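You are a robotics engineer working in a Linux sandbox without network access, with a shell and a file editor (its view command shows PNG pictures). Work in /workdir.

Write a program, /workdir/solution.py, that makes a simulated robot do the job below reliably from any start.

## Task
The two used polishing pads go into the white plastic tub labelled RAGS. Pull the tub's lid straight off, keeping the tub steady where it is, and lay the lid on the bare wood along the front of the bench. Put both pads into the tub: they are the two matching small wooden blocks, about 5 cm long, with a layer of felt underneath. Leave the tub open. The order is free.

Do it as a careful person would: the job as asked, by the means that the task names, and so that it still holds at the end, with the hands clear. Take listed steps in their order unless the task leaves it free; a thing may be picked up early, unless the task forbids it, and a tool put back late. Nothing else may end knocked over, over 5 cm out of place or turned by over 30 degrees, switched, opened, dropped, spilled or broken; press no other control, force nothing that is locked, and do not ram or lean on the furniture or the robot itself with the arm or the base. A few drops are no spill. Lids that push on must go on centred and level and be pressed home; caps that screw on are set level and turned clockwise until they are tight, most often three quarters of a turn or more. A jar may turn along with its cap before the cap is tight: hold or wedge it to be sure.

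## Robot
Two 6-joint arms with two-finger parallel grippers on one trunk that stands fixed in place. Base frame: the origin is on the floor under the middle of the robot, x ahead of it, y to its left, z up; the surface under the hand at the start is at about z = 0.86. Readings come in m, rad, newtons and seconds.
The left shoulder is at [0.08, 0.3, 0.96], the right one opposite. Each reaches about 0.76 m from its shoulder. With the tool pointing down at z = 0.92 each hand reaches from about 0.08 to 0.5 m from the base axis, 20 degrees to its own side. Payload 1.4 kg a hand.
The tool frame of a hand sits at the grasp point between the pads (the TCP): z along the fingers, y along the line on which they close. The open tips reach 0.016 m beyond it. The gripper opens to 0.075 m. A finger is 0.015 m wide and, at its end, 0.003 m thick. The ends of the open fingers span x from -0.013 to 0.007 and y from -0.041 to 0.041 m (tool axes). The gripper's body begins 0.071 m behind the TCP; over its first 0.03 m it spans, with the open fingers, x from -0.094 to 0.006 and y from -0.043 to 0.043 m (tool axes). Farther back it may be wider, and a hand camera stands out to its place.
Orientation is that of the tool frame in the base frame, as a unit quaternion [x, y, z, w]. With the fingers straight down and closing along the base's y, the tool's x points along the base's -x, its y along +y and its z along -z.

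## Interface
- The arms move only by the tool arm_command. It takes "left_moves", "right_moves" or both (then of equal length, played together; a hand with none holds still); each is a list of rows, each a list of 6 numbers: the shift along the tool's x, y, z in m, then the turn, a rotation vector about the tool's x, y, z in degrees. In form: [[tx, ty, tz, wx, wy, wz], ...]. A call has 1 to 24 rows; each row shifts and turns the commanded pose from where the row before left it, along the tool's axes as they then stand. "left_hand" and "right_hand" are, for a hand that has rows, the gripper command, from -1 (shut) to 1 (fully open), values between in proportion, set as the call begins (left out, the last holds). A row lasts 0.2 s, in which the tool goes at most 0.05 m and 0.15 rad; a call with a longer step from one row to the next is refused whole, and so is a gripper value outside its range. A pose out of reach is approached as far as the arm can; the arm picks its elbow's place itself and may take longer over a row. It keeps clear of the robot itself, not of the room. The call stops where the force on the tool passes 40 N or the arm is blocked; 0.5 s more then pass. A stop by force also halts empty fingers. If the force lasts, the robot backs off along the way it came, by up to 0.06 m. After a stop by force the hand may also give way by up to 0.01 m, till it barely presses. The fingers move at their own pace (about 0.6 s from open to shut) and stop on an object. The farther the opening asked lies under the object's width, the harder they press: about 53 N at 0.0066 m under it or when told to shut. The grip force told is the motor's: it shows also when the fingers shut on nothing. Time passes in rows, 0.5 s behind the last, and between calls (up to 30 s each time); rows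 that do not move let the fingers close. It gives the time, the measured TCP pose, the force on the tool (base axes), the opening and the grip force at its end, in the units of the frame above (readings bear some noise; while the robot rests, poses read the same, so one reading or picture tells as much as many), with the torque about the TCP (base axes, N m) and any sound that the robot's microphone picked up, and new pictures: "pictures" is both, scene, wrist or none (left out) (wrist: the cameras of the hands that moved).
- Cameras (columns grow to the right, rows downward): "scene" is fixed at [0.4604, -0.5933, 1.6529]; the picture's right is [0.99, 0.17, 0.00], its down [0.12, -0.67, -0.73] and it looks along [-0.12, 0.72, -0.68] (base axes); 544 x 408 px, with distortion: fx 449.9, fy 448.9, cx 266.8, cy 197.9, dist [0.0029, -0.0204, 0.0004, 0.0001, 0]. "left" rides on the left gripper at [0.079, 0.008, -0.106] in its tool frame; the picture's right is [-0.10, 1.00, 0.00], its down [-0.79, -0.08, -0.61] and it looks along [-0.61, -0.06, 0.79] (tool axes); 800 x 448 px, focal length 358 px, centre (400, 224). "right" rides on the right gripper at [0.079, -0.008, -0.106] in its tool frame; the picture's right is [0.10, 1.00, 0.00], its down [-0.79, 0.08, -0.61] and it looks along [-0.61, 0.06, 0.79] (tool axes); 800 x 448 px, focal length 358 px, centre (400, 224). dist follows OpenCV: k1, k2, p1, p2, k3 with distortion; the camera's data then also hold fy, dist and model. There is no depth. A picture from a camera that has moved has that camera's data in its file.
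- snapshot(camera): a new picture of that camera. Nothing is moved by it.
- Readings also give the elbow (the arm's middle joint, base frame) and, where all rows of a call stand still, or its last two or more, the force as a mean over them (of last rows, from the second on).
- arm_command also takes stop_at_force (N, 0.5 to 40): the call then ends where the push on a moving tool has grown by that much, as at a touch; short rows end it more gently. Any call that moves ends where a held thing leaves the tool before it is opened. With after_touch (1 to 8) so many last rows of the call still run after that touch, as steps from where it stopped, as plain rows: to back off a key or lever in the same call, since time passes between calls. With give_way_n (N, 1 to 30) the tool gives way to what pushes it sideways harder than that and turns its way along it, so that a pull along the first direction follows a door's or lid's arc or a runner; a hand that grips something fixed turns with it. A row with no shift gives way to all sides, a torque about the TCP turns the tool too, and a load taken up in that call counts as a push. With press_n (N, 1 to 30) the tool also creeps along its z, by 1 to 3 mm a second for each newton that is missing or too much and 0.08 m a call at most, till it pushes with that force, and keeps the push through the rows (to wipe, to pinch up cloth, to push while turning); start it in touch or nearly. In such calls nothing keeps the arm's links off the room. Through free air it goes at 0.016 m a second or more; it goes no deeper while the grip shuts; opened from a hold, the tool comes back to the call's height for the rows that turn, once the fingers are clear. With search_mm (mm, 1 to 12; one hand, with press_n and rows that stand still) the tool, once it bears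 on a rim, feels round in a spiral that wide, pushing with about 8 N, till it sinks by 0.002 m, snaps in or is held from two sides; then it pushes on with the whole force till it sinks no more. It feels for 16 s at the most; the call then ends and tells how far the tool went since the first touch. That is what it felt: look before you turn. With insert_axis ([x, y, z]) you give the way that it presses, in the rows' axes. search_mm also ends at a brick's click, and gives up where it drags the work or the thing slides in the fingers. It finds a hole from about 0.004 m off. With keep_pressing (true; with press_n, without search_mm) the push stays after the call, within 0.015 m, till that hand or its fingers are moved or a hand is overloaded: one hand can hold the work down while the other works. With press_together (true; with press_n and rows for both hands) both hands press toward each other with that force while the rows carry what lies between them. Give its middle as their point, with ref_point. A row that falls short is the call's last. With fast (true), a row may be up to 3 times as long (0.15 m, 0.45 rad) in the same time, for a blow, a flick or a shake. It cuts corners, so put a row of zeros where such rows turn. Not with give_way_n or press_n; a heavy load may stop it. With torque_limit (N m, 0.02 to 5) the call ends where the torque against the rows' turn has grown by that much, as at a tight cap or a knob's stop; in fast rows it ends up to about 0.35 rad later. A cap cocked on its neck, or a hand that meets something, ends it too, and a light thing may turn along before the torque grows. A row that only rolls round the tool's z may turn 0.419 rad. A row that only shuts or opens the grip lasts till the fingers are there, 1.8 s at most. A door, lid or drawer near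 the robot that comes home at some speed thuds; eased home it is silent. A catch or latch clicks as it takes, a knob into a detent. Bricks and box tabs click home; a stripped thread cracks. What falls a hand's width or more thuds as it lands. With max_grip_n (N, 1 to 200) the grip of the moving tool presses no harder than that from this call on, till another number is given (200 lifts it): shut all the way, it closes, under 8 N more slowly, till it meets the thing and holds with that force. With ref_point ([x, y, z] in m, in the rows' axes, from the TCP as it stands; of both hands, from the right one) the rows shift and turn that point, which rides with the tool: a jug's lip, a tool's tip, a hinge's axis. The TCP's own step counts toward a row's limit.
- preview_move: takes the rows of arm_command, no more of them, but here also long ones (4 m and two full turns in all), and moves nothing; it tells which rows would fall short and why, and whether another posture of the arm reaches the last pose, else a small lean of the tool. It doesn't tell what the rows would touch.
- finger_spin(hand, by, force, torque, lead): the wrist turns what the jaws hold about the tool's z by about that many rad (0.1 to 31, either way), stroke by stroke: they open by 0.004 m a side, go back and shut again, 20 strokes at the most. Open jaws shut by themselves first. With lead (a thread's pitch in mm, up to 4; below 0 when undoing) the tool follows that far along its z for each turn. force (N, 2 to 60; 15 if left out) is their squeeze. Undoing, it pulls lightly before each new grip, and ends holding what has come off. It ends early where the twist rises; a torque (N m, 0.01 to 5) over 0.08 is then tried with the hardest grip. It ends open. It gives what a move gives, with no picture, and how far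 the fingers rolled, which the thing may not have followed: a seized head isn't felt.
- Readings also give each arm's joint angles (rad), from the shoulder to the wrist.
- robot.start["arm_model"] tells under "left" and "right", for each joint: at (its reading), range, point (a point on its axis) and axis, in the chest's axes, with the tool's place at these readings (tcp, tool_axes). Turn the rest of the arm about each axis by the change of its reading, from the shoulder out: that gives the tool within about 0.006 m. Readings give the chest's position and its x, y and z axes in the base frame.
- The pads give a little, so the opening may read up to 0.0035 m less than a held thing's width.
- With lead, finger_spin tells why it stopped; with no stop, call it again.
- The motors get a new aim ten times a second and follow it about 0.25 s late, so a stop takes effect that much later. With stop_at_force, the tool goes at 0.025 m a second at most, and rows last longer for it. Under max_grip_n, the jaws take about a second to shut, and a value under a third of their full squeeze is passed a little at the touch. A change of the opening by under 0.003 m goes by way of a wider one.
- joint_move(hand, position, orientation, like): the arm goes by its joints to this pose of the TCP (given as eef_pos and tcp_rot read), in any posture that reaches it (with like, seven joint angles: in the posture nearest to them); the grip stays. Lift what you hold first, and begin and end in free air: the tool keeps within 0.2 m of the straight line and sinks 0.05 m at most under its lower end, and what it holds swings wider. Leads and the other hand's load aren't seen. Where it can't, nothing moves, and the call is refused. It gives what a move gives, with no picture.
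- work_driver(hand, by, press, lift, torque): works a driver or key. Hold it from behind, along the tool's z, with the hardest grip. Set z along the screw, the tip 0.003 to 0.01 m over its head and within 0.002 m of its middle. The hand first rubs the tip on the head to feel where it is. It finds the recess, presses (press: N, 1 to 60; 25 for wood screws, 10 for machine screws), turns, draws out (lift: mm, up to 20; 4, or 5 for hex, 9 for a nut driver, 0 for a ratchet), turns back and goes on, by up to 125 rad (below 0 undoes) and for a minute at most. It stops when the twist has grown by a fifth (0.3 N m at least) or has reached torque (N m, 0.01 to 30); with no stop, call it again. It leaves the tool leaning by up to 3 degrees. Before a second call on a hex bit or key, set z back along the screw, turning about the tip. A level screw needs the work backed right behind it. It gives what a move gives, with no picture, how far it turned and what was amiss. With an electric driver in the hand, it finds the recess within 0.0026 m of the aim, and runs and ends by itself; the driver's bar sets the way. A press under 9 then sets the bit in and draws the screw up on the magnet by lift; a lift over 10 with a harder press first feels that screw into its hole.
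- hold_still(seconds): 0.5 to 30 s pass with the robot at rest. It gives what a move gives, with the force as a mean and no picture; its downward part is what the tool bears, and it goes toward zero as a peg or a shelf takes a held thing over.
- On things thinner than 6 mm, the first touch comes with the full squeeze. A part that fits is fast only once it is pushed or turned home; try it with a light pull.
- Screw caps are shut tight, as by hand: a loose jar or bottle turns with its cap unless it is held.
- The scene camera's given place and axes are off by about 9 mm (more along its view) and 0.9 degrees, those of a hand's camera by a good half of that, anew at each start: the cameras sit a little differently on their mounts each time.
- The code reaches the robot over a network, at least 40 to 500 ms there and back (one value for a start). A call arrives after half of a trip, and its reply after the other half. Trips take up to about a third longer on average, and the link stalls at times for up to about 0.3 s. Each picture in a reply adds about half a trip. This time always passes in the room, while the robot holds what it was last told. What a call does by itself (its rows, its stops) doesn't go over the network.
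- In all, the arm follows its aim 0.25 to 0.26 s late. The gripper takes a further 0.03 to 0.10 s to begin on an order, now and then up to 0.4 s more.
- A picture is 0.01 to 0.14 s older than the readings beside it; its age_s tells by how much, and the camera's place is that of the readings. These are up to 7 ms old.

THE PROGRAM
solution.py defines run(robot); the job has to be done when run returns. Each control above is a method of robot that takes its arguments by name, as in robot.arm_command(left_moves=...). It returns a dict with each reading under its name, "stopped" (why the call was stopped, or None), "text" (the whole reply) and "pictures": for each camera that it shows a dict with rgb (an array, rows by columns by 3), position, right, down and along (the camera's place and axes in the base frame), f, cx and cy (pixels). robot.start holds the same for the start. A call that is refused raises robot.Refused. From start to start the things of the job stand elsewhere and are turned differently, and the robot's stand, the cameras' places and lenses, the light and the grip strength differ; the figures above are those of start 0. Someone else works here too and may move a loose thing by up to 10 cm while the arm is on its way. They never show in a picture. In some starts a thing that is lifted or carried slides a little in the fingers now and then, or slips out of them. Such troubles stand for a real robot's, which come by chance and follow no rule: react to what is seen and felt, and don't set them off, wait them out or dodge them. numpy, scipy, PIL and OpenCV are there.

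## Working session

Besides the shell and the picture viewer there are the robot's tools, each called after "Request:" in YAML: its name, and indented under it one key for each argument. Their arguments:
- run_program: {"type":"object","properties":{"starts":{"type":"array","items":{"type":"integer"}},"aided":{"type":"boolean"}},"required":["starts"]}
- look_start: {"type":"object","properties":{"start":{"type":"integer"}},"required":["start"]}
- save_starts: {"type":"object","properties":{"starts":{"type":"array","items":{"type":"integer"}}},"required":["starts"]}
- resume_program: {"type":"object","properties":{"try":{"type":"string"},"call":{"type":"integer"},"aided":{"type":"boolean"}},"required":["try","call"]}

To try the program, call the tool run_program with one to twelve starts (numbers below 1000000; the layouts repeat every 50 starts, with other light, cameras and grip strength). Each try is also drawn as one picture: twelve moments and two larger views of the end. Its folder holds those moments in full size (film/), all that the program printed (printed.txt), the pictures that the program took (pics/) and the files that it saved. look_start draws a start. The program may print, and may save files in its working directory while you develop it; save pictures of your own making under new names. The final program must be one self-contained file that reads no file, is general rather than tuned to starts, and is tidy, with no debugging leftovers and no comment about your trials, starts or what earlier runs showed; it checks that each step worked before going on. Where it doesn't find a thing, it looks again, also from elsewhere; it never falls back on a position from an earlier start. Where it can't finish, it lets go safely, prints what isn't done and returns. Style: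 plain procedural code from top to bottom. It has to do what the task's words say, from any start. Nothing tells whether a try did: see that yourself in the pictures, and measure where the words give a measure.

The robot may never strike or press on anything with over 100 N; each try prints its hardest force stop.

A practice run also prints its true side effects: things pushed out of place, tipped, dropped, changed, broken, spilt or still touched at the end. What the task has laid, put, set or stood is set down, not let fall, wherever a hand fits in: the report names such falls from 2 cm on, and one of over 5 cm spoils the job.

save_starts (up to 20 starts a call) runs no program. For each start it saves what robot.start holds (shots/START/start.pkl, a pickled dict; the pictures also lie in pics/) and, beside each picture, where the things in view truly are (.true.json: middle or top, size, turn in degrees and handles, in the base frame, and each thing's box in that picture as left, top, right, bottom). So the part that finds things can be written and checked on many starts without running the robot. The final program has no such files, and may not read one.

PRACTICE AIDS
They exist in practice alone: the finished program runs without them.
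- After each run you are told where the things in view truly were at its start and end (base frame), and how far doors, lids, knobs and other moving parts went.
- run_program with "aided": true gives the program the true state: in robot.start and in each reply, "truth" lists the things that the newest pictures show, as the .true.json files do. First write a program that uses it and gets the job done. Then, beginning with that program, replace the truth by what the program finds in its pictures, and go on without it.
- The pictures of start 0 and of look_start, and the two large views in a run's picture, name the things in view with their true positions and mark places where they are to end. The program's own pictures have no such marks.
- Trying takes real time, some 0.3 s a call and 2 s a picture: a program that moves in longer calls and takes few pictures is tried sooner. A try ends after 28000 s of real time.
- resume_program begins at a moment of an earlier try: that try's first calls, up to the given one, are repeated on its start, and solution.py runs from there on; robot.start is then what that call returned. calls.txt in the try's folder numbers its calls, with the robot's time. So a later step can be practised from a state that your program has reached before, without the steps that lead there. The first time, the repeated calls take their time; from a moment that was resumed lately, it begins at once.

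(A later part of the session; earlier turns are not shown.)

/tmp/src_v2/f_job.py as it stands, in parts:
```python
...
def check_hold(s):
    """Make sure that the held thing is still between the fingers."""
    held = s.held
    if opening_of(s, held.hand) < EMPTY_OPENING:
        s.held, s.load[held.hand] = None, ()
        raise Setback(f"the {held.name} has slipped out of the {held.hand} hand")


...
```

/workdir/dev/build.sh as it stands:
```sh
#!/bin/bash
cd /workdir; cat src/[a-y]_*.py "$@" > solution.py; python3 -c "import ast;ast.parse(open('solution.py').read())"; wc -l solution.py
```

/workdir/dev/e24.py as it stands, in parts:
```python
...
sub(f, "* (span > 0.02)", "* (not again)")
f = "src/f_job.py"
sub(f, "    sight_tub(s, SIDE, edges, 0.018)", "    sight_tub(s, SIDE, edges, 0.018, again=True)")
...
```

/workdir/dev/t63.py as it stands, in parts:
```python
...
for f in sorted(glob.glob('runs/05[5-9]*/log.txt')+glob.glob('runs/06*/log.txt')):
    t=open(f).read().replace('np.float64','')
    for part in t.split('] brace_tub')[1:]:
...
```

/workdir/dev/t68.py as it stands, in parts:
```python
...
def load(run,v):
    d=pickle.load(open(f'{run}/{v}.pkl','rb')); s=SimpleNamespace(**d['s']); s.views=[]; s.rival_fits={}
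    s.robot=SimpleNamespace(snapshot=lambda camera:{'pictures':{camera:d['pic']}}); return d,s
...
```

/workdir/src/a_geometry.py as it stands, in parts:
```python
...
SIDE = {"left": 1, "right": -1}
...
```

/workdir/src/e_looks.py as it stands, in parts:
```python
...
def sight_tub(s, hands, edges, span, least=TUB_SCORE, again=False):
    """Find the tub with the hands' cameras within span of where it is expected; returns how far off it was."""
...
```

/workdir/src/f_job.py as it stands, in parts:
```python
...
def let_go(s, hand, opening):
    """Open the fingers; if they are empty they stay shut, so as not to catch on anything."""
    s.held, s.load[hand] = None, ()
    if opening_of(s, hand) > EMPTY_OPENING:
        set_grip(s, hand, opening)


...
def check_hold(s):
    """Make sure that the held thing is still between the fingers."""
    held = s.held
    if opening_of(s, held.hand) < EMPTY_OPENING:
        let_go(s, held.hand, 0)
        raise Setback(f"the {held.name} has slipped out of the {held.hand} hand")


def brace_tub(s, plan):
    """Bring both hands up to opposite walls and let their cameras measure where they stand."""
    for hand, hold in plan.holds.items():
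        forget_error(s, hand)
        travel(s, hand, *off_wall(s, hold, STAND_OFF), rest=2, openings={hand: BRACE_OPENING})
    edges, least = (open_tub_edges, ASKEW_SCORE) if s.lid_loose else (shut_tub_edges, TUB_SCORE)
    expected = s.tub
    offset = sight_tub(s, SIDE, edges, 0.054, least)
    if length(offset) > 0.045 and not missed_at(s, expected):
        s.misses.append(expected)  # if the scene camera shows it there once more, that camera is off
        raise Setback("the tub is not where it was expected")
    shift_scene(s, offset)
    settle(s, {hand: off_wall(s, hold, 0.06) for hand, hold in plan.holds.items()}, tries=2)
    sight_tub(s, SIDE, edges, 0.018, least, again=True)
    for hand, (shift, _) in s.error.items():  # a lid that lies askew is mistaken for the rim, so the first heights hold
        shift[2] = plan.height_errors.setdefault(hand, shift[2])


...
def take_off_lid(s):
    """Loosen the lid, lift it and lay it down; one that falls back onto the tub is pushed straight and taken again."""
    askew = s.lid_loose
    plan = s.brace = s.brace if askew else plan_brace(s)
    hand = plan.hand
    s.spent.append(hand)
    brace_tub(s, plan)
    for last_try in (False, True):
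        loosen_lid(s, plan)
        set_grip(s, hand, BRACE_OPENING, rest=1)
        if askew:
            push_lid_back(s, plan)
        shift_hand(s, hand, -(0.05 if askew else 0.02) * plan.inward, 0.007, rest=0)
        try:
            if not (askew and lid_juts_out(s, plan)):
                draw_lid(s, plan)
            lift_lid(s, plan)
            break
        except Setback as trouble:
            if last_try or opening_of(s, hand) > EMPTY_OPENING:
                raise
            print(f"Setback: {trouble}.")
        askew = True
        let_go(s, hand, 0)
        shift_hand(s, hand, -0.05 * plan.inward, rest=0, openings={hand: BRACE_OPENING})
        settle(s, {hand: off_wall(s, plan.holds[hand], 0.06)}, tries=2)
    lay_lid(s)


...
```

```bash
cd /workdir/runs/075_start89; grep -v "search\|pads \|look_" log.txt | sed 's/oil pad.*t0 w/w/; s/np.float64//g' | cut -c1-200 | sed -n 20,110p
```

```text
[26 t=54]   after loosen_lid ite tub:[0.53, 0.003, 0.935]y6t0 tub lid:[0.53, 0.003, 1.017]y6t3 w [0.0182, 0.0033]
[27 t=55]   grip left 0.004 -> 0.0046 0.0 true tcp [0.552 0.068 1.002]
[28 t=57] draw_lid
[31 t=60]   settle 2 {'left': array([ 0., -0., -0.])}
[33 t=63]   settle 2 {'left': array([2., 1., 2.])}
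[34 t=66]   grip left 0 -> 0.0059 15.1 true tcp [0.554 0.066 1.016]
[36 t=69]   settle 2 {'left': array([-2., -3.,  1.])}
[37 t=71]   settle 1 {'left': array([0., 0., 2.])}
[38 t=72]   grip left 0.026 -> 0.0261 0.2 true tcp [0.553 0.088 1.024]
[39 t=72]   after draw_lid ite tub:[0.531, 0.002, 0.935]y5t0 tub lid:[0.529, 0.022, 1.014]y4t0 w [0.0261, 0.0033]
[39 t=72] lift_lid
[41 t=75]   settle 1 {'left': array([ 0.,  1., -0.])}
[43 t=78]   settle 2 {'left': array([1., 1., 1.])}
[44 t=79]   grip left 0 -> 0.0059 59.4 true tcp [0.552 0.072 1.014]
[45 t=82]   settle 1 {'left': array([ 0.,  0., -1.])}
[47 t=85]   grip left 0 -> 0.0 29.8 true tcp [0.549 0.123 1.058]
[48 t=85]   ! dropped 3 ite tub:[0.531, 0.002, 0.935]y5t0 tub lid:[0.507, 0.237, 0.863]y-42t180 wax pad:[0.442, -0.244, 0.874]y15t0
[48 t=85]   SETBACK in lift_lid the lid has slipped out of the left hand
[49 t=85]   after lift_lid ite tub:[0.531, 0.003, 0.935]y5t0 tub lid:[0.507, 0.237, 0.863]y-42t180 w [0.0, 0.0033]
[52 t=92]   settle 2 {'left': array([-1., -0.,  1.])}
[52 t=92] loosen_lid
[55 t=97]   settle 3 {'left': array([-1., -1.,  1.]), 'right': array([ 0., -1., -0.])}
[56 t=98]   settle 1 {'left': array([ 1.,  1., -2.]), 'right': array([ 0., -0., -1.])}
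[57 t=100]   press {'left': array([-0.5, -0.8,  0.3]), 'right': array([-0.7,  0.8, -0.3])} {'left': array([-2.,  4.,  0.]), 'right': array([-0., -4., -1.])}
[58 t=101]   grip left 0.011 -> 0.0109 0.0 true tcp [0.552 0.067 0.998]
[59 t=103]   press {'left': array([-0.2, -0.2,  0.9]), 'right': array([-0. ,  0.2, -0.3])} {'left': array([-0.,  1., -0.]), 'right': array([-1., -3.,  1.])}
[60 t=105]   press {'left': array([0.2, 0.8, 0.8]), 'right': array([ 0.8, -0.7, -0.1])} {'left': array([-0.,  1.,  1.]), 'right': array([-2., -0., -0.])}
[61 t=105]   after loosen_lid ite tub:[0.532, 0.003, 0.935]y6t0 tub lid:[0.507, 0.237, 0.863]y-42t180 w [0.0109, 0.0033]
[62 t=107]   grip left 0.004 -> 0.004 0.0 true tcp [0.553 0.068 0.998]
[62 t=107] push_lid_back
[63 t=109]   settle 1 {'right': array([-1.,  2., -1.])}
[65 t=112]   settle 2 {'right': array([ 0., -0.,  2.])}
[66 t=114]   settle 1 {'right': array([-1.,  1.,  0.])}
[68 t=117]   settle 2 {'right': array([ 3., -3., -1.])}
[70 t=121]   settle 2 {'right': array([-1.,  0., -3.])}
[71 t=123]   settle 1 {'right': array([ 1., -1.,  2.])}
[73 t=126]   settle 2 {'right': array([ 1.,  1., -1.])}
[74 t=127]   settle 1 {'right': array([1., 0., 0.])}
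[75 t=127]   after push_lid_back ite tub:[0.532, 0.004, 0.935]y6t0 tub lid:[0.507, 0.237, 0.863]y-42t180 w [0.004, 0.0033]
[76 t=130] lid_juts_out
[79 t=134]   settle 2 {'left': array([ 1., -0.,  2.])}
[81 t=137]   settle 2 {'left': array([ 2., -0., -1.])}
[82 t=140]   grip left 0 -> 0.0 10.8 true tcp [0.55  0.081 1.013]
[83 t=142]   grip left 0.026 -> 0.0261 0.1 true tcp [0.55  0.081 1.013]
[83 t=142] draw_lid
[86 t=145]   settle 2 {'left': array([0., 1., 2.])}
[88 t=148]   settle 2 {'left': array([0., 2., 1.])}
[89 t=150]   grip left 0 -> 0.0 11.7 true tcp [0.553 0.062 1.016]
[89 t=150]   SETBACK in draw_lid the left hand did not get hold of the lid
[90 t=150]   after draw_lid ite tub:[0.535, 0.006, 0.935]y4t0 tub lid:[0.507, 0.237, 0.863]y-42t180 w [0.0, 0.0033]
[97 t=168]   v09 sight right open_tub_edges score 0.52 h 0.221 at [0.538 0.004 0.083] vs truth [ 3. -2.] 1deg dz 1.3 tilt 1.1 (1.9s)
[97 t=168] pick_pad
[97 t=168]   grasp left cost 5.04 az 5.16 pitch 0.65 w 0.052
[97 t=168]   grasp right cost 0.00 az 0.32 pitch 1.13 w 0.032
[97 t=168]   release left cost 0.12 depth -0.008 pitch 0.77
[97 t=168]   release right cost -0.00 depth 0.002 pitch 0.63
[99 t=173]   v10 sight right pad_edges score 0.51 h 0.101 at [ 0.446 -0.244  0.248] vs truth [ 4. -0.] -1deg dz 9.2 tilt 0.8 (0.3s)
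[99 t=173]   grasp right cost 0.00 az 0.25 pitch 1.13 w 0.032
[100 t=176]   settle 1 {'right': array([ 1., -0., -1.])}
[101 t=176]   v11 sight right pad_edges score 0.54 h 0.067 at [ 0.444 -0.243  0.273] vs truth [2. 1.] 1deg dz 6.5 tilt 1.5 (0.3s)
[101 t=176]   grasp right cost 0.00 az 0.27 pitch 1.13 w 0.032
[102 t=178]   settle 1 {'right': array([-1., -1., -1.])}
[103 t=180]   settle 1 {'right': array([-0.,  1.,  0.])}
[104 t=182]   grip right 0 -> 0.031 59.0 true tcp [ 0.443 -0.242  0.886]
[105 t=182]   held ite tub:[0.535, 0.006, 0.935]y4t0 tub lid:[0.507, 0.237, 0.863]y-42t180 wax pad:[0.441, -0.243, 0.874]y16t0
[107 t=185]   after pick_pad ite tub:[0.535, 0.006, 0.935]y4t0 tub lid:[0.507, 0.237, 0.863]y-42t180 w [0.0, 0.031]
[107 t=185] stow_pad
[107 t=185]   release right cost -0.05 depth 0.015 pitch 0.77
[109 t=188]   v12 sight right open_tub_edges score 0.54 h 0.186 at [0.538 0.004 0.067] vs truth [ 3. -2.] -0deg dz 3.6 tilt 0.4 (1.8s)
[109 t=188]   release right cost -0.02 depth 0.002 pitch 0.77
[110 t=194]   settle 0 {'right': array([-1., -1.,  1.])}
[111 t=196]   settle 1 {'right': array([-1., -0., -3.])}
[112 t=199]    ! None thud
[112 t=199]   grip right 0.044 -> 0.0442 0.1 true tcp [0.532 0.    1.014]
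[114 t=200]   after stow_pad ite tub:[0.534, 0.006, 0.935]y4t0 tub lid:[0.507, 0.237, 0.863]y-42t180 wax pad:[0.545, 0.019, 0.89]y23t90 w [0.0, 0.0442]
[115 t=205] end ite tub:[0.534, 0.006, 0.935]y4t0 tub lid:[0.507, 0.237, 0.863]y-42t180 wax pad:[0.545, 0.019, 0.89]y23t90
```

Request:
run_program:
  starts: [60,82,122,108,65,76,83,86]
  aided: true

```text
start 60: the program ran to its end; ended at 183 s after 96 calls; force stops 0; side effects: none; picture: runs/076_start60/film.png
truly, at the start (base frame, m): white tub middle [0.527, 0.224, 0.935], turned 104.0 degrees; felt oil pad middle [0.604, -0.078, 0.874], turned -100.0 degrees; felt wax pad middle [0.524, -0.118, 0.874], turned -126.0 degrees; white tub lid middle [0.527, 0.224, 1.014], turned 104.0 degrees; guitar bridge middle [0.695, -0.115, 0.869], turned -10.0 degrees; oil dish middle [0.695, 0.28, 0.874], turned -90.0 degrees; sanding block middle [0.715, 0.37, 0.878], turned -2.0 degrees; steel screw dish middle [0.695, -0.015, 0.872], turned -90.0 degrees; bone nut blank middle [0.735, 0.195, 0.866], turned -82.0 degrees
truly, at the end (base frame, m): white tub middle [0.529, 0.228, 0.935], turned 102.0 degrees; bench front strip top [0.505, -0.55, 0.86], turned -90.0 degrees; felt oil pad middle [0.604, -0.078, 0.874], turned -100.0 degrees; felt wax pad middle [0.524, -0.118, 0.874], turned -126.0 degrees
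truly, parts that move: low E tuning key turns from 0 (shut) to 360 (open) degrees: -0 at the start, -0 to -0 on the way, -0 at the end; A tuning key turns from 0 (shut) to 360 (open) degrees: -0 at the start, -0 to -0 on the way, -0 at the end; D tuning key turns from 0 (shut) to 360 (open) degrees: -0 at the start, -0 to -0 on the way, -0 at the end; high E tuning key turns from 0 (shut) to 360 (open) degrees: 0 at the start, 0 to 0 on the way, 0 at the end; B tuning key turns from 0 (shut) to 360 (open) degrees: 0 at the start, 0 to 0 on the way, 0 at the end
Setback: the lid has slipped out of the right hand.
Not done for certain: the lid is off, but it has not been seen lying wholly on the bare wood.
Not done: only 0 of the two pads are known to be in the tub.

start 82: the program ran to its end; ended at 158 s after 98 calls; force stops 0; side effects: none; picture: runs/076_start82/film.png
truly, at the start (base frame, m): white tub middle [0.54, 0.14, 0.935], turned 146.0 degrees; felt oil pad middle [0.533, -0.1, 0.874], turned -165.0 degrees; felt wax pad middle [0.421, -0.174, 0.874], turned 167.0 degrees; white tub lid middle [0.54, 0.14, 1.014], turned 146.0 degrees; first new fret middle [0.667, 0.465, 0.894], slid to 0.0 (shut 0.0, open 0.002); sanding block middle [0.715, 0.27, 0.878], turned -2.0 degrees; oil dish middle [0.695, 0.18, 0.874], turned -90.0 degrees; steel screw dish middle [0.695, -0.115, 0.872], turned -90.0 degrees; practice fingerboard middle [0.745, 0.465, 0.875], turned -90.0 degrees; bone nut blank middle [0.735, 0.095, 0.866], turned -82.0 degrees; fret hammer middle [0.775, 0.375, 0.87], turned 0.0 degrees; D tuning key middle [0.799, 0.165, 0.905], turned to -0.0 degrees (shut 0.0, open 360.0); A tuning key middle [0.799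, 0.13, 0.914], turned to -0.0 degrees (shut 0.0, open 360.0)
truly, at the end (base frame, m): white tub middle [0.541, 0.143, 0.935], turned 146.0 degrees; bench front strip top [0.505, -0.65, 0.86], turned -90.0 degrees; felt oil pad middle [0.533, -0.1, 0.874], turned -165.0 degrees; felt wax pad middle [0.421, -0.174, 0.874], turned 167.0 degrees; white tub lid middle [0.506, -0.306, 0.863], turned 92.0 degrees; first new fret middle [0.667, 0.465, 0.894], slid to 0.0 (shut 0.0, open 0.002)
truly, parts that move: first new fret slides from 0 (shut) to 2 (open) mm: 0 at the start, 0 to 0 on the way, 0 at the end; D tuning key turns from 0 (shut) to 360 (open) degrees: -0 at the start, -0 to -0 on the way, -0 at the end; A tuning key turns from 0 (shut) to 360 (open) degrees: -0 at the start, -0 to -0 on the way, -0 at the end; low E tuning key turns from 0 (shut) to 360 (open) degrees: -0 at the start, -0 to -0 on the way, -0 at the end; second new fret slides from 0 (shut) to 2 (open) mm: 0 at the start, 0 to 0 on the way, 0 at the end; third new fret slides from 0 (shut) to 2 (open) mm: 0 at the start, 0 to 0 on the way, 0 at the end
Setback: the lid has slipped out of the right hand.
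Not done for certain: the lid is off, but it has not been seen lying wholly on the bare wood.
Not done: only 0 of the two pads are known to be in the tub.

start 122: the program ran to its end; ended at 203 s after 104 calls; force stops 0; side effects: none; picture: runs/076_start122/film.png
truly, at the start (base frame, m): white tub middle [0.529, 0.268, 0.935], turned 162.0 degrees; felt oil pad middle [0.552, 0.041, 0.874], turned -160.0 degrees; felt wax pad middle [0.589, -0.046, 0.874], turned 55.0 degrees; white tub lid middle [0.529, 0.268, 1.014], turned 162.0 degrees; guitar bridge middle [0.695, -0.115, 0.869], turned -10.0 degrees; pickup selector switch middle [0.75, -0.284, 0.967], turned to -0.0 degrees (shut -22.0, open 22.0); green buffing compound bar middle [0.753, -0.168, 0.871], turned -84.0 degrees; oil dish middle [0.695, 0.28, 0.874], turned -90.0 degrees; steel screw dish middle [0.695, -0.015, 0.872], turned -90.0 degrees; sanding block middle [0.715, 0.37, 0.878], turned -2.0 degrees; bone nut blank middle [0.735, 0.195, 0.866], turned -82.0 degrees
truly, at the end (base frame, m): white tub middle [0.531, 0.271, 0.935], turned 162.0 degrees; bench front strip top [0.505, -0.55, 0.86], turned -90.0 degrees; felt oil pad middle [0.552, 0.041, 0.874], turned -160.0 degrees; felt wax pad middle [0.589, -0.046, 0.874], turned 55.0 degrees; white tub lid middle [0.503, -0.198, 0.863], turned 89.0 degrees
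truly, parts that move: pickup selector switch turns from -22 (shut) to 22 (open) degrees: -0 at the start, -0 to -0 on the way, -0 at the end; low E tuning key turns from 0 (shut) to 360 (open) degrees: -0 at the start, -0 to -0 on the way, -0 at the end; A tuning key turns from 0 (shut) to 360 (open) degrees: -0 at the start, -0 to -0 on the way, -0 at the end; D tuning key turns from 0 (shut) to 360 (open) degrees: -0 at the start, -0 to -0 on the way, -0 at the end
Setback: the lid has slipped out of the right hand.
Not done for certain: the lid is off, but it has not been seen lying wholly on the bare wood.
Not done: only 0 of the two pads are known to be in the tub.

start 108: the program ran to its end; ended at 109 s after 63 calls; force stops 0; side effects: none; picture: runs/076_start108/film.png
truly, at the start (base frame, m): white tub middle [0.539, 0.138, 0.935], turned -141.0 degrees; felt oil pad middle [0.551, -0.169, 0.874], turned -137.0 degrees; felt wax pad middle [0.477, -0.147, 0.874], turned 161.0 degrees; white tub lid middle [0.539, 0.138, 1.014], turned -141.0 degrees; oil dish middle [0.695, 0.23, 0.874], turned -90.0 degrees; sanding block middle [0.715, 0.32, 0.878], turned -2.0 degrees; guitar bridge middle [0.695, -0.165, 0.869], turned -10.0 degrees; green buffing compound bar middle [0.753, -0.218, 0.871], turned -84.0 degrees; bone nut blank middle [0.735, 0.145, 0.866], turned -82.0 degrees; steel screw dish middle [0.695, -0.065, 0.872], turned -90.0 degrees; practice fingerboard middle [0.745, 0.515, 0.875], turned -90.0 degrees; D tuning key middle [0.799, 0.215, 0.905], turned to -0.0 degrees (shut 0.0, open 360.0); fret hammer middle [0.775, 0.425, 0.87], turned 0.0 degrees; A tuning key middle [0.799, 0.18, 0.914], turned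 to -0.0 degrees (shut 0.0, open 360.0); low E tuning key middle [0.799, 0.145, 0.922], turned to -0.0 degrees (shut 0.0, open 360.0); old toothbrush middle [0.765, -0.07, 0.871], turned -88.0 degrees
truly, at the end (base frame, m): white tub middle [0.543, 0.145, 0.935], turned -143.0 degrees; bench front strip top [0.505, -0.6, 0.86], turned -90.0 degrees; felt oil pad middle [0.551, -0.169, 0.874], turned -137.0 degrees; felt wax pad middle [0.477, -0.147, 0.874], turned 161.0 degrees; white tub lid middle [0.525, -0.323, 0.863], turned 174.0 degrees
truly, parts that move: D tuning key turns from 0 (shut) to 360 (open) degrees: -0 at the start, -0 to -0 on the way, -0 at the end; A tuning key turns from 0 (shut) to 360 (open) degrees: -0 at the start, -0 to -0 on the way, -0 at the end; low E tuning key turns from 0 (shut) to 360 (open) degrees: -0 at the start, -0 to -0 on the way, -0 at the end; first new fret slides from 0 (shut) to 2 (open) mm: 0 at the start, 0 to 0 on the way, 0 at the end; second new fret slides from 0 (shut) to 2 (open) mm: 0 at the start, 0 to 0 on the way, 0 at the end; third new fret slides from 0 (shut) to 2 (open) mm: 0 at the start, 0 to 0 on the way, 0 at the end; G tuning key turns from 0 (shut) to 360 (open) degrees: 0 at the start, 0 to 0 on the way, 0 at the end; B tuning key turns from 0 (shut) to 360 (open) degrees: 0 at the start, 0 to 0 on the way, 0 at the end
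Not done for certain: the lid is off, but it has not been seen lying wholly on the bare wood.
Not done: only 0 of the two pads are known to be in the tub.

start 65: the program ran to its end; ended at 184 s after 109 calls; force stops 0; side effects: none; picture: runs/076_start65/film.png
truly, at the start (base frame, m): white tub middle [0.452, -0.003, 0.935], turned -33.0 degrees; felt oil pad middle [0.422, -0.263, 0.874], turned 90.0 degrees; felt wax pad middle [0.414, -0.135, 0.874], turned 145.0 degrees; sanding block middle [0.665, 0.27, 0.878], turned -2.0 degrees; oil dish middle [0.645, 0.18, 0.874], turned -90.0 degrees; white tub lid middle [0.452, -0.003, 1.014], turned -33.0 degrees; practice fingerboard middle [0.695, 0.465, 0.875], turned -90.0 degrees; guitar bridge middle [0.645, -0.215, 0.869], turned -10.0 degrees; bone nut blank middle [0.685, 0.095, 0.866], turned -82.0 degrees; fret hammer middle [0.725, 0.375, 0.87], turned 0.0 degrees; D tuning key middle [0.749, 0.165, 0.905], turned to -0.0 degrees (shut 0.0, open 360.0); steel screw dish middle [0.645, -0.115, 0.872], turned -90.0 degrees; A tuning key middle [0.749, 0.13, 0.914], turned to -0.0 degrees (shut 0.0, open 360.0); low E tuning key middle [0.749, 0.095, 0.922], turned to -0.0 degrees (shut 0.0, open 360.0)
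truly, at the end (base frame, m): white tub middle [0.452, -0.004, 0.935], turned -33.0 degrees; bench front strip top [0.455, -0.65, 0.86], turned -90.0 degrees; felt oil pad middle [0.422, -0.263, 0.874], turned 90.0 degrees; felt wax pad middle [0.414, -0.135, 0.874], turned 145.0 degrees; white tub lid middle [0.461, 0.326, 0.863], turned -58.0 degrees
truly, parts that move: D tuning key turns from 0 (shut) to 360 (open) degrees: -0 at the start, -0 to -0 on the way, -0 at the end; A tuning key turns from 0 (shut) to 360 (open) degrees: -0 at the start, -0 to -0 on the way, -0 at the end; low E tuning key turns from 0 (shut) to 360 (open) degrees: -0 at the start, -0 to -0 on the way, -0 at the end; first new fret slides from 0 (shut) to 2 (open) mm: 0 at the start, 0 to 0 on the way, 0 at the end; second new fret slides from 0 (shut) to 2 (open) mm: 0 at the start, 0 to 0 on the way, 0 at the end; pickup selector switch turns from -22 (shut) to 22 (open) degrees: -0 at the start, -0 to -0 on the way, -0 at the end; high E tuning key turns from 0 (shut) to 360 (open) degrees: 0 at the start, 0 to 0 on the way, 0 at the end; B tuning key turns from 0 (shut) to 360 (open) degrees: 0 at the start, 0 to 0 on the way, 0 at the end
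Setback: the lid has slipped out of the right hand.
Not done for certain: the lid is off, but it has not been seen lying wholly on the bare wood.
Not done: only 0 of the two pads are known to be in the tub.

start 76: the program ran to its end; ended at 183 s after 105 calls; force stops 0; side effects: none; picture: runs/076_start76/film.png
truly, at the start (base frame, m): white tub middle [0.507, 0.127, 0.935], turned -62.0 degrees; felt oil pad middle [0.569, -0.152, 0.874], turned 164.0 degrees; felt wax pad middle [0.433, -0.142, 0.874], turned -105.0 degrees; white tub lid middle [0.507, 0.127, 1.014], turned -62.0 degrees; oil dish middle [0.695, 0.28, 0.874], turned -90.0 degrees; sanding block middle [0.715, 0.37, 0.878], turned -2.0 degrees; guitar bridge middle [0.695, -0.115, 0.869], turned -10.0 degrees; bone nut blank middle [0.735, 0.195, 0.866], turned -82.0 degrees; first new fret middle [0.667, 0.565, 0.894], slid to 0.0 (shut 0.0, open 0.002); green buffing compound bar middle [0.753, -0.168, 0.871], turned -84.0 degrees; second new fret middle [0.701, 0.565, 0.894], slid to 0.0 (shut 0.0, open 0.002); D tuning key middle [0.799, 0.265, 0.905], turned to -0.0 degrees (shut 0.0, open 360.0); A tuning key middle [0.799, 0.23, 0.914], turned to -0.0 degrees (shut 0.0, open 360.0); steel screw dish middle [0.695, -0.015, 0.872], turned -90.0 degrees; low E tuning key middle [0.799, 0.195, 0.922], turned to -0.0 degrees (shut 0.0, open 360.0); practice fingerboard middle [0.745, 0.565, 0.875], turned -90.0 degrees
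truly, at the end (base frame, m): white tub middle [0.515, 0.129, 0.935], turned -59.0 degrees; bench front strip top [0.505, -0.55, 0.86], turned -90.0 degrees; felt oil pad middle [0.569, -0.152, 0.874], turned 164.0 degrees; felt wax pad middle [0.433, -0.142, 0.874], turned -105.0 degrees; white tub lid middle [0.523, -0.311, 0.863], turned -171.0 degrees
truly, parts that move: first new fret slides from 0 (shut) to 2 (open) mm: 0 at the start, 0 to 0 on the way, 0 at the end; second new fret slides from 0 (shut) to 2 (open) mm: 0 at the start, 0 to 0 on the way, 0 at the end; D tuning key turns from 0 (shut) to 360 (open) degrees: -0 at the start, -0 to -0 on the way, -0 at the end; A tuning key turns from 0 (shut) to 360 (open) degrees: -0 at the start, -0 to -0 on the way, -0 at the end; low E tuning key turns from 0 (shut) to 360 (open) degrees: -0 at the start, -0 to -0 on the way, -0 at the end; pickup selector switch turns from -22 (shut) to 22 (open) degrees: -0 at the start, -0 to -0 on the way, -0 at the end; bass thumbwheel turns from 0 (shut) to 360 (open) degrees: 0 at the start, 0 to 0 on the way, 0 at the end
Setback: the lid has slipped out of the right hand.
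Not done for certain: the lid is off, but it has not been seen lying wholly on the bare wood.
Not done: only 0 of the two pads are known to be in the tub.

start 83: the program ran to its end; ended at 208 s after 104 calls; force stops 0; side effects: none; picture: runs/076_start83/film.png
truly, at the start (base frame, m): white tub middle [0.506, 0.122, 0.935], turned -131.0 degrees; felt oil pad middle [0.555, -0.107, 0.874], turned -104.0 degrees; felt wax pad middle [0.432, -0.154, 0.874], turned 136.0 degrees; white tub lid middle [0.506, 0.122, 1.014], turned -131.0 degrees; guitar bridge middle [0.695, -0.215, 0.869], turned -10.0 degrees; sanding block middle [0.715, 0.27, 0.878], turned -2.0 degrees; oil dish middle [0.695, 0.18, 0.874], turned -90.0 degrees; steel screw dish middle [0.695, -0.115, 0.872], turned -90.0 degrees; green buffing compound bar middle [0.753, -0.268, 0.871], turned -84.0 degrees; pickup selector switch middle [0.75, -0.384, 0.967], turned to -0.0 degrees (shut -22.0, open 22.0); bone nut blank middle [0.735, 0.095, 0.866], turned -82.0 degrees; old toothbrush middle [0.765, -0.12, 0.871], turned -88.0 degrees; D tuning key middle [0.799, 0.165, 0.905], turned to -0.0 degrees (shut 0.0, open 360.0); A tuning key middle [0.799, 0.13, 0.914], turned to -0.0 degrees (shut 0.0, open 360.0)
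truly, at the end (base frame, m): white tub middle [0.504, 0.123, 0.935], turned -130.0 degrees; bench front strip top [0.505, -0.65, 0.86], turned -90.0 degrees; felt oil pad middle [0.555, -0.107, 0.874], turned -104.0 degrees; felt wax pad middle [0.432, -0.154, 0.874], turned 136.0 degrees; white tub lid middle [0.504, -0.305, 0.863], turned -105.0 degrees
truly, parts that move: pickup selector switch turns from -22 (shut) to 22 (open) degrees: -0 at the start, -0 to -0 on the way, -0 at the end; D tuning key turns from 0 (shut) to 360 (open) degrees: -0 at the start, -0 to -0 on the way, -0 at the end; A tuning key turns from 0 (shut) to 360 (open) degrees: -0 at the start, -0 to -0 on the way, -0 at the end; low E tuning key turns from 0 (shut) to 360 (open) degrees: -0 at the start, -0 to -0 on the way, -0 at the end; first new fret slides from 0 (shut) to 2 (open) mm: 0 at the start, 0 to 0 on the way, 0 at the end; second new fret slides from 0 (shut) to 2 (open) mm: 0 at the start, 0 to 0 on the way, 0 at the end; bass thumbwheel turns from 0 (shut) to 360 (open) degrees: 0 at the start, 0 to 0 on the way, 0 at the end
Setback: the lid has slipped out of the right hand.
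Not done for certain: the lid is off, but it has not been seen lying wholly on the bare wood.
Not done: only 0 of the two pads are known to be in the tub.

start 86: the program ran to its end; ended at 126 s after 69 calls; force stops 0; side effects: none; picture: runs/076_start86/film.png
truly, at the start (base frame, m): white tub middle [0.514, 0.146, 0.935], turned -15.0 degrees; felt oil pad middle [0.586, -0.193, 0.874], turned -119.0 degrees; felt wax pad middle [0.425, 0.005, 0.874], turned -45.0 degrees; white tub lid middle [0.514, 0.146, 1.014], turned -15.0 degrees; oil dish middle [0.695, 0.23, 0.874], turned -90.0 degrees; sanding block middle [0.715, 0.32, 0.878], turned -2.0 degrees; guitar bridge middle [0.695, -0.165, 0.869], turned -10.0 degrees; green buffing compound bar middle [0.753, -0.218, 0.871], turned -84.0 degrees; bone nut blank middle [0.735, 0.145, 0.866], turned -82.0 degrees; steel screw dish middle [0.695, -0.065, 0.872], turned -90.0 degrees; practice fingerboard middle [0.745, 0.515, 0.875], turned -90.0 degrees; D tuning key middle [0.799, 0.215, 0.905], turned to -0.0 degrees (shut 0.0, open 360.0); fret hammer middle [0.775, 0.425, 0.87], turned 0.0 degrees; A tuning key middle [0.799, 0.18, 0.914], turned to -0.0 degrees (shut 0.0, open 360.0); low E tuning key middle [0.799, 0.145, 0.922], turned to -0.0 degrees (shut 0.0, open 360.0); old toothbrush middle [0.765, -0.07, 0.871], turned -88.0 degrees
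truly, at the end (base frame, m): white tub middle [0.517, 0.149, 0.935], turned -13.0 degrees; bench front strip top [0.505, -0.6, 0.86], turned -90.0 degrees; felt oil pad middle [0.586, -0.193, 0.874], turned -119.0 degrees; felt wax pad middle [0.425, 0.005, 0.874], turned -45.0 degrees; white tub lid middle [0.506, -0.343, 0.863], turned -91.0 degrees
truly, parts that move: D tuning key turns from 0 (shut) to 360 (open) degrees: -0 at the start, -0 to -0 on the way, -0 at the end; A tuning key turns from 0 (shut) to 360 (open) degrees: -0 at the start, -0 to -0 on the way, -0 at the end; low E tuning key turns from 0 (shut) to 360 (open) degrees: -0 at the start, -0 to -0 on the way, -0 at the end; first new fret slides from 0 (shut) to 2 (open) mm: 0 at the start, 0 to 0 on the way, 0 at the end; G tuning key turns from 0 (shut) to 360 (open) degrees: 0 at the start, 0 to 0 on the way, 0 at the end; B tuning key turns from 0 (shut) to 360 (open) degrees: 0 at the start, 0 to 0 on the way, 0 at the end; high E tuning key turns from 0 (shut) to 360 (open) degrees: 0 at the start, 0 to 0 on the way, 0 at the end
Not done for certain: the lid is off, but it has not been seen lying wholly on the bare wood.
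Not done: only 0 of the two pads are known to be in the tub.
```

```bash
cd /workdir/runs; for d in 076_*; do echo "== $d"; grep -h "dropped\|after push\|after draw\|after lay\|SETBACK\|  ! " $d/log.txt | sed 's/oil pad.*//; s/wax pad.*//; s/np.float64//g' | cut -c1-150; done
```

```text
== 076_start108
[25 t=48]    ! None pop
[42 t=71]   after draw_lid ite tub:[0.545, 0.146, 0.935]y-142t0 tub lid:[0.527, 0.131, 1.014]y-142t0 
[50 t=81]   ! dropped 3 ite tub:[0.545, 0.146, 0.935]y-142t0 tub lid:[0.504, 0.112, 1.051]y-145t3 
[62 t=105]   after lay_lid ite tub:[0.543, 0.145, 0.935]y-143t0 tub lid:[0.525, -0.323, 0.863]y174t0 
== 076_start122
[21 t=50]    ! None pop
[41 t=81]   ! dropped 0 ite tub:[0.532, 0.275, 0.935]y161t0 tub lid:[0.526, 0.267, 1.014]y158t0 
[41 t=81]   SETBACK in draw_lid the lid has slipped out of the right hand
[42 t=81]   after draw_lid ite tub:[0.532, 0.275, 0.935]y161t0 tub lid:[0.526, 0.267, 1.014]y158t0 
[67 t=127]   after push_lid_back ite tub:[0.531, 0.273, 0.935]y162t0 tub lid:[0.527, 0.27, 1.014]y160t0 
[85 t=160]   after draw_lid ite tub:[0.531, 0.271, 0.935]y162t0 tub lid:[0.52, 0.255, 1.015]y161t2 
[103 t=198]   after lay_lid ite tub:[0.531, 0.271, 0.935]y162t0 tub lid:[0.503, -0.198, 0.863]y89t0 
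== 076_start60
[26 t=57]    ! None pop
[45 t=86]   ! dropped 2 ite tub:[0.527, 0.23, 0.935]y103t0 tub lid:[0.538, 0.207, 1.014]y101t0 
[45 t=86]   SETBACK in draw_lid the lid has slipped out of the right hand
[46 t=86]   after draw_lid ite tub:[0.527, 0.23, 0.935]y103t0 tub lid:[0.538, 0.207, 1.014]y101t0 
[69 t=126]   after push_lid_back ite tub:[0.529, 0.229, 0.935]y101t0 tub lid:[0.54, 0.21, 1.014]y100t0 
[95 t=178]   after lay_lid ite tub:[0.529, 0.228, 0.935]y102t0 tub lid:[0.512, 0.029, 0.863]y8t0 
== 076_start65
[24 t=49]    ! None pop
[44 t=74]   ! dropped 0 ite tub:[0.454, -0.001, 0.935]y-32t0 tub lid:[0.462, 0.007, 1.014]y-32t0 
[44 t=74]   SETBACK in draw_lid the lid has slipped out of the right hand
[45 t=74]   after draw_lid ite tub:[0.454, -0.001, 0.935]y-32t0 tub lid:[0.462, 0.007, 1.014]y-32t0 
[69 t=112]   after push_lid_back ite tub:[0.453, -0.002, 0.935]y-32t0 tub lid:[0.451, -0.003, 1.014]y-37t0 
[87 t=138]   after draw_lid ite tub:[0.452, -0.004, 0.935]y-33t0 tub lid:[0.44, -0.017, 1.014]y-37t0 
[107 t=174]   after lay_lid ite tub:[0.452, -0.004, 0.935]y-33t0 tub lid:[0.461, 0.326, 0.863]y-58t0 
== 076_start76
[26 t=53]    ! None pop
[44 t=78]   ! dropped 2 ite tub:[0.512, 0.128, 0.935]y-60t0 tub lid:[0.518, 0.134, 1.014]y-66t0 
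[44 t=78]   SETBACK in draw_lid the lid has slipped out of the right hand
[45 t=78]   after draw_lid ite tub:[0.512, 0.128, 0.935]y-60t0 tub lid:[0.518, 0.134, 1.014]y-66t0 
[67 t=113]   after push_lid_back ite tub:[0.514, 0.127, 0.935]y-60t0 tub lid:[0.523, 0.127, 1.014]y-65t0 
[87 t=145]   after draw_lid ite tub:[0.515, 0.127, 0.935]y-59t0 tub lid:[0.529, 0.115, 1.014]y-63t0 
[104 t=178]   after lay_lid ite tub:[0.515, 0.129, 0.935]y-59t0 tub lid:[0.523, -0.311, 0.863]y-171t0 
== 076_start82
[24 t=48]    ! None pop
[43 t=71]   ! dropped 1 ite tub:[0.544, 0.146, 0.935]y145t0 tub lid:[0.522, 0.136, 1.014]y151t0 
[43 t=71]   SETBACK in draw_lid the lid has slipped out of the right hand
[44 t=71]   after draw_lid ite tub:[0.544, 0.146, 0.935]y145t0 tub lid:[0.522, 0.136, 1.014]y151t0 
[71 t=110]   after push_lid_back ite tub:[0.543, 0.145, 0.935]y146t0 tub lid:[0.525, 0.138, 1.015]y153t3 
[97 t=155]   after lay_lid ite tub:[0.541, 0.143, 0.935]y146t0 tub lid:[0.506, -0.306, 0.863]y92t0 
== 076_start83
[25 t=58]    ! None pop
[41 t=84]   after draw_lid ite tub:[0.507, 0.126, 0.935]y-131t0 tub lid:[0.492, 0.112, 1.014]y-130t0 
[50 t=99]   ! dropped 3 ite tub:[0.507, 0.126, 0.935]y-131t0 tub lid:[0.469, 0.093, 1.014]y-132t0 
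[50 t=99]   SETBACK in lift_lid the lid has slipped out of the right hand
[76 t=146]   after push_lid_back ite tub:[0.505, 0.124, 0.935]y-130t0 tub lid:[0.491, 0.108, 1.014]y-123t0 
[103 t=203]   after lay_lid ite tub:[0.504, 0.123, 0.935]y-130t0 tub lid:[0.504, -0.305, 0.863]y-105t0 
== 076_start86
[25 t=54]    ! None pop
[45 t=83]   ! dropped 0 ite tub:[0.517, 0.149, 0.935]y-13t0 tub lid:[0.511, 0.127, 1.018]y-14t4 
[49 t=87]   after draw_lid ite tub:[0.517, 0.149, 0.935]y-13t0 tub lid:[0.513, 0.13, 1.014]y-14t0 
[68 t=122]   after lay_lid ite tub:[0.517, 0.149, 0.935]y-13t0 tub lid:[0.506, -0.343, 0.863]y-91t0 
```

```bash
cd /workdir; python3 - <<'EOF'
p='src/f_job.py'
t=open(p).read()
t=t.replace('''        let_go(s, held.hand, 0)
''','''        s.held, s.load[held.hand] = None, ()
''')
t=t.replace('''        askew = True
        let_go(s, hand, 0)
''','''        askew, s.held, s.load[hand] = True, None, ()
''')
t=t.replace('''    sight_tub(s, SIDE, edges, 0.018, least, again=True)
    for hand, (shift, _) in s.error.items():  # a lid that lies askew is mistaken for the rim, so the first heights hold
        shift[2]''','''    sight_tub(s, SIDE, edges, 0.018, least, again=True)
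    for hand, (shift, _) in s.error.items():  # a loose lid can pass for the rim, so the heights seen first are kept
        shift[2]''')
open(p,'w').write(t)
EOF
dev/build.sh dev/z_log.py; awk 'length>120' src/*.py
```

```text
1702 solution.py
```

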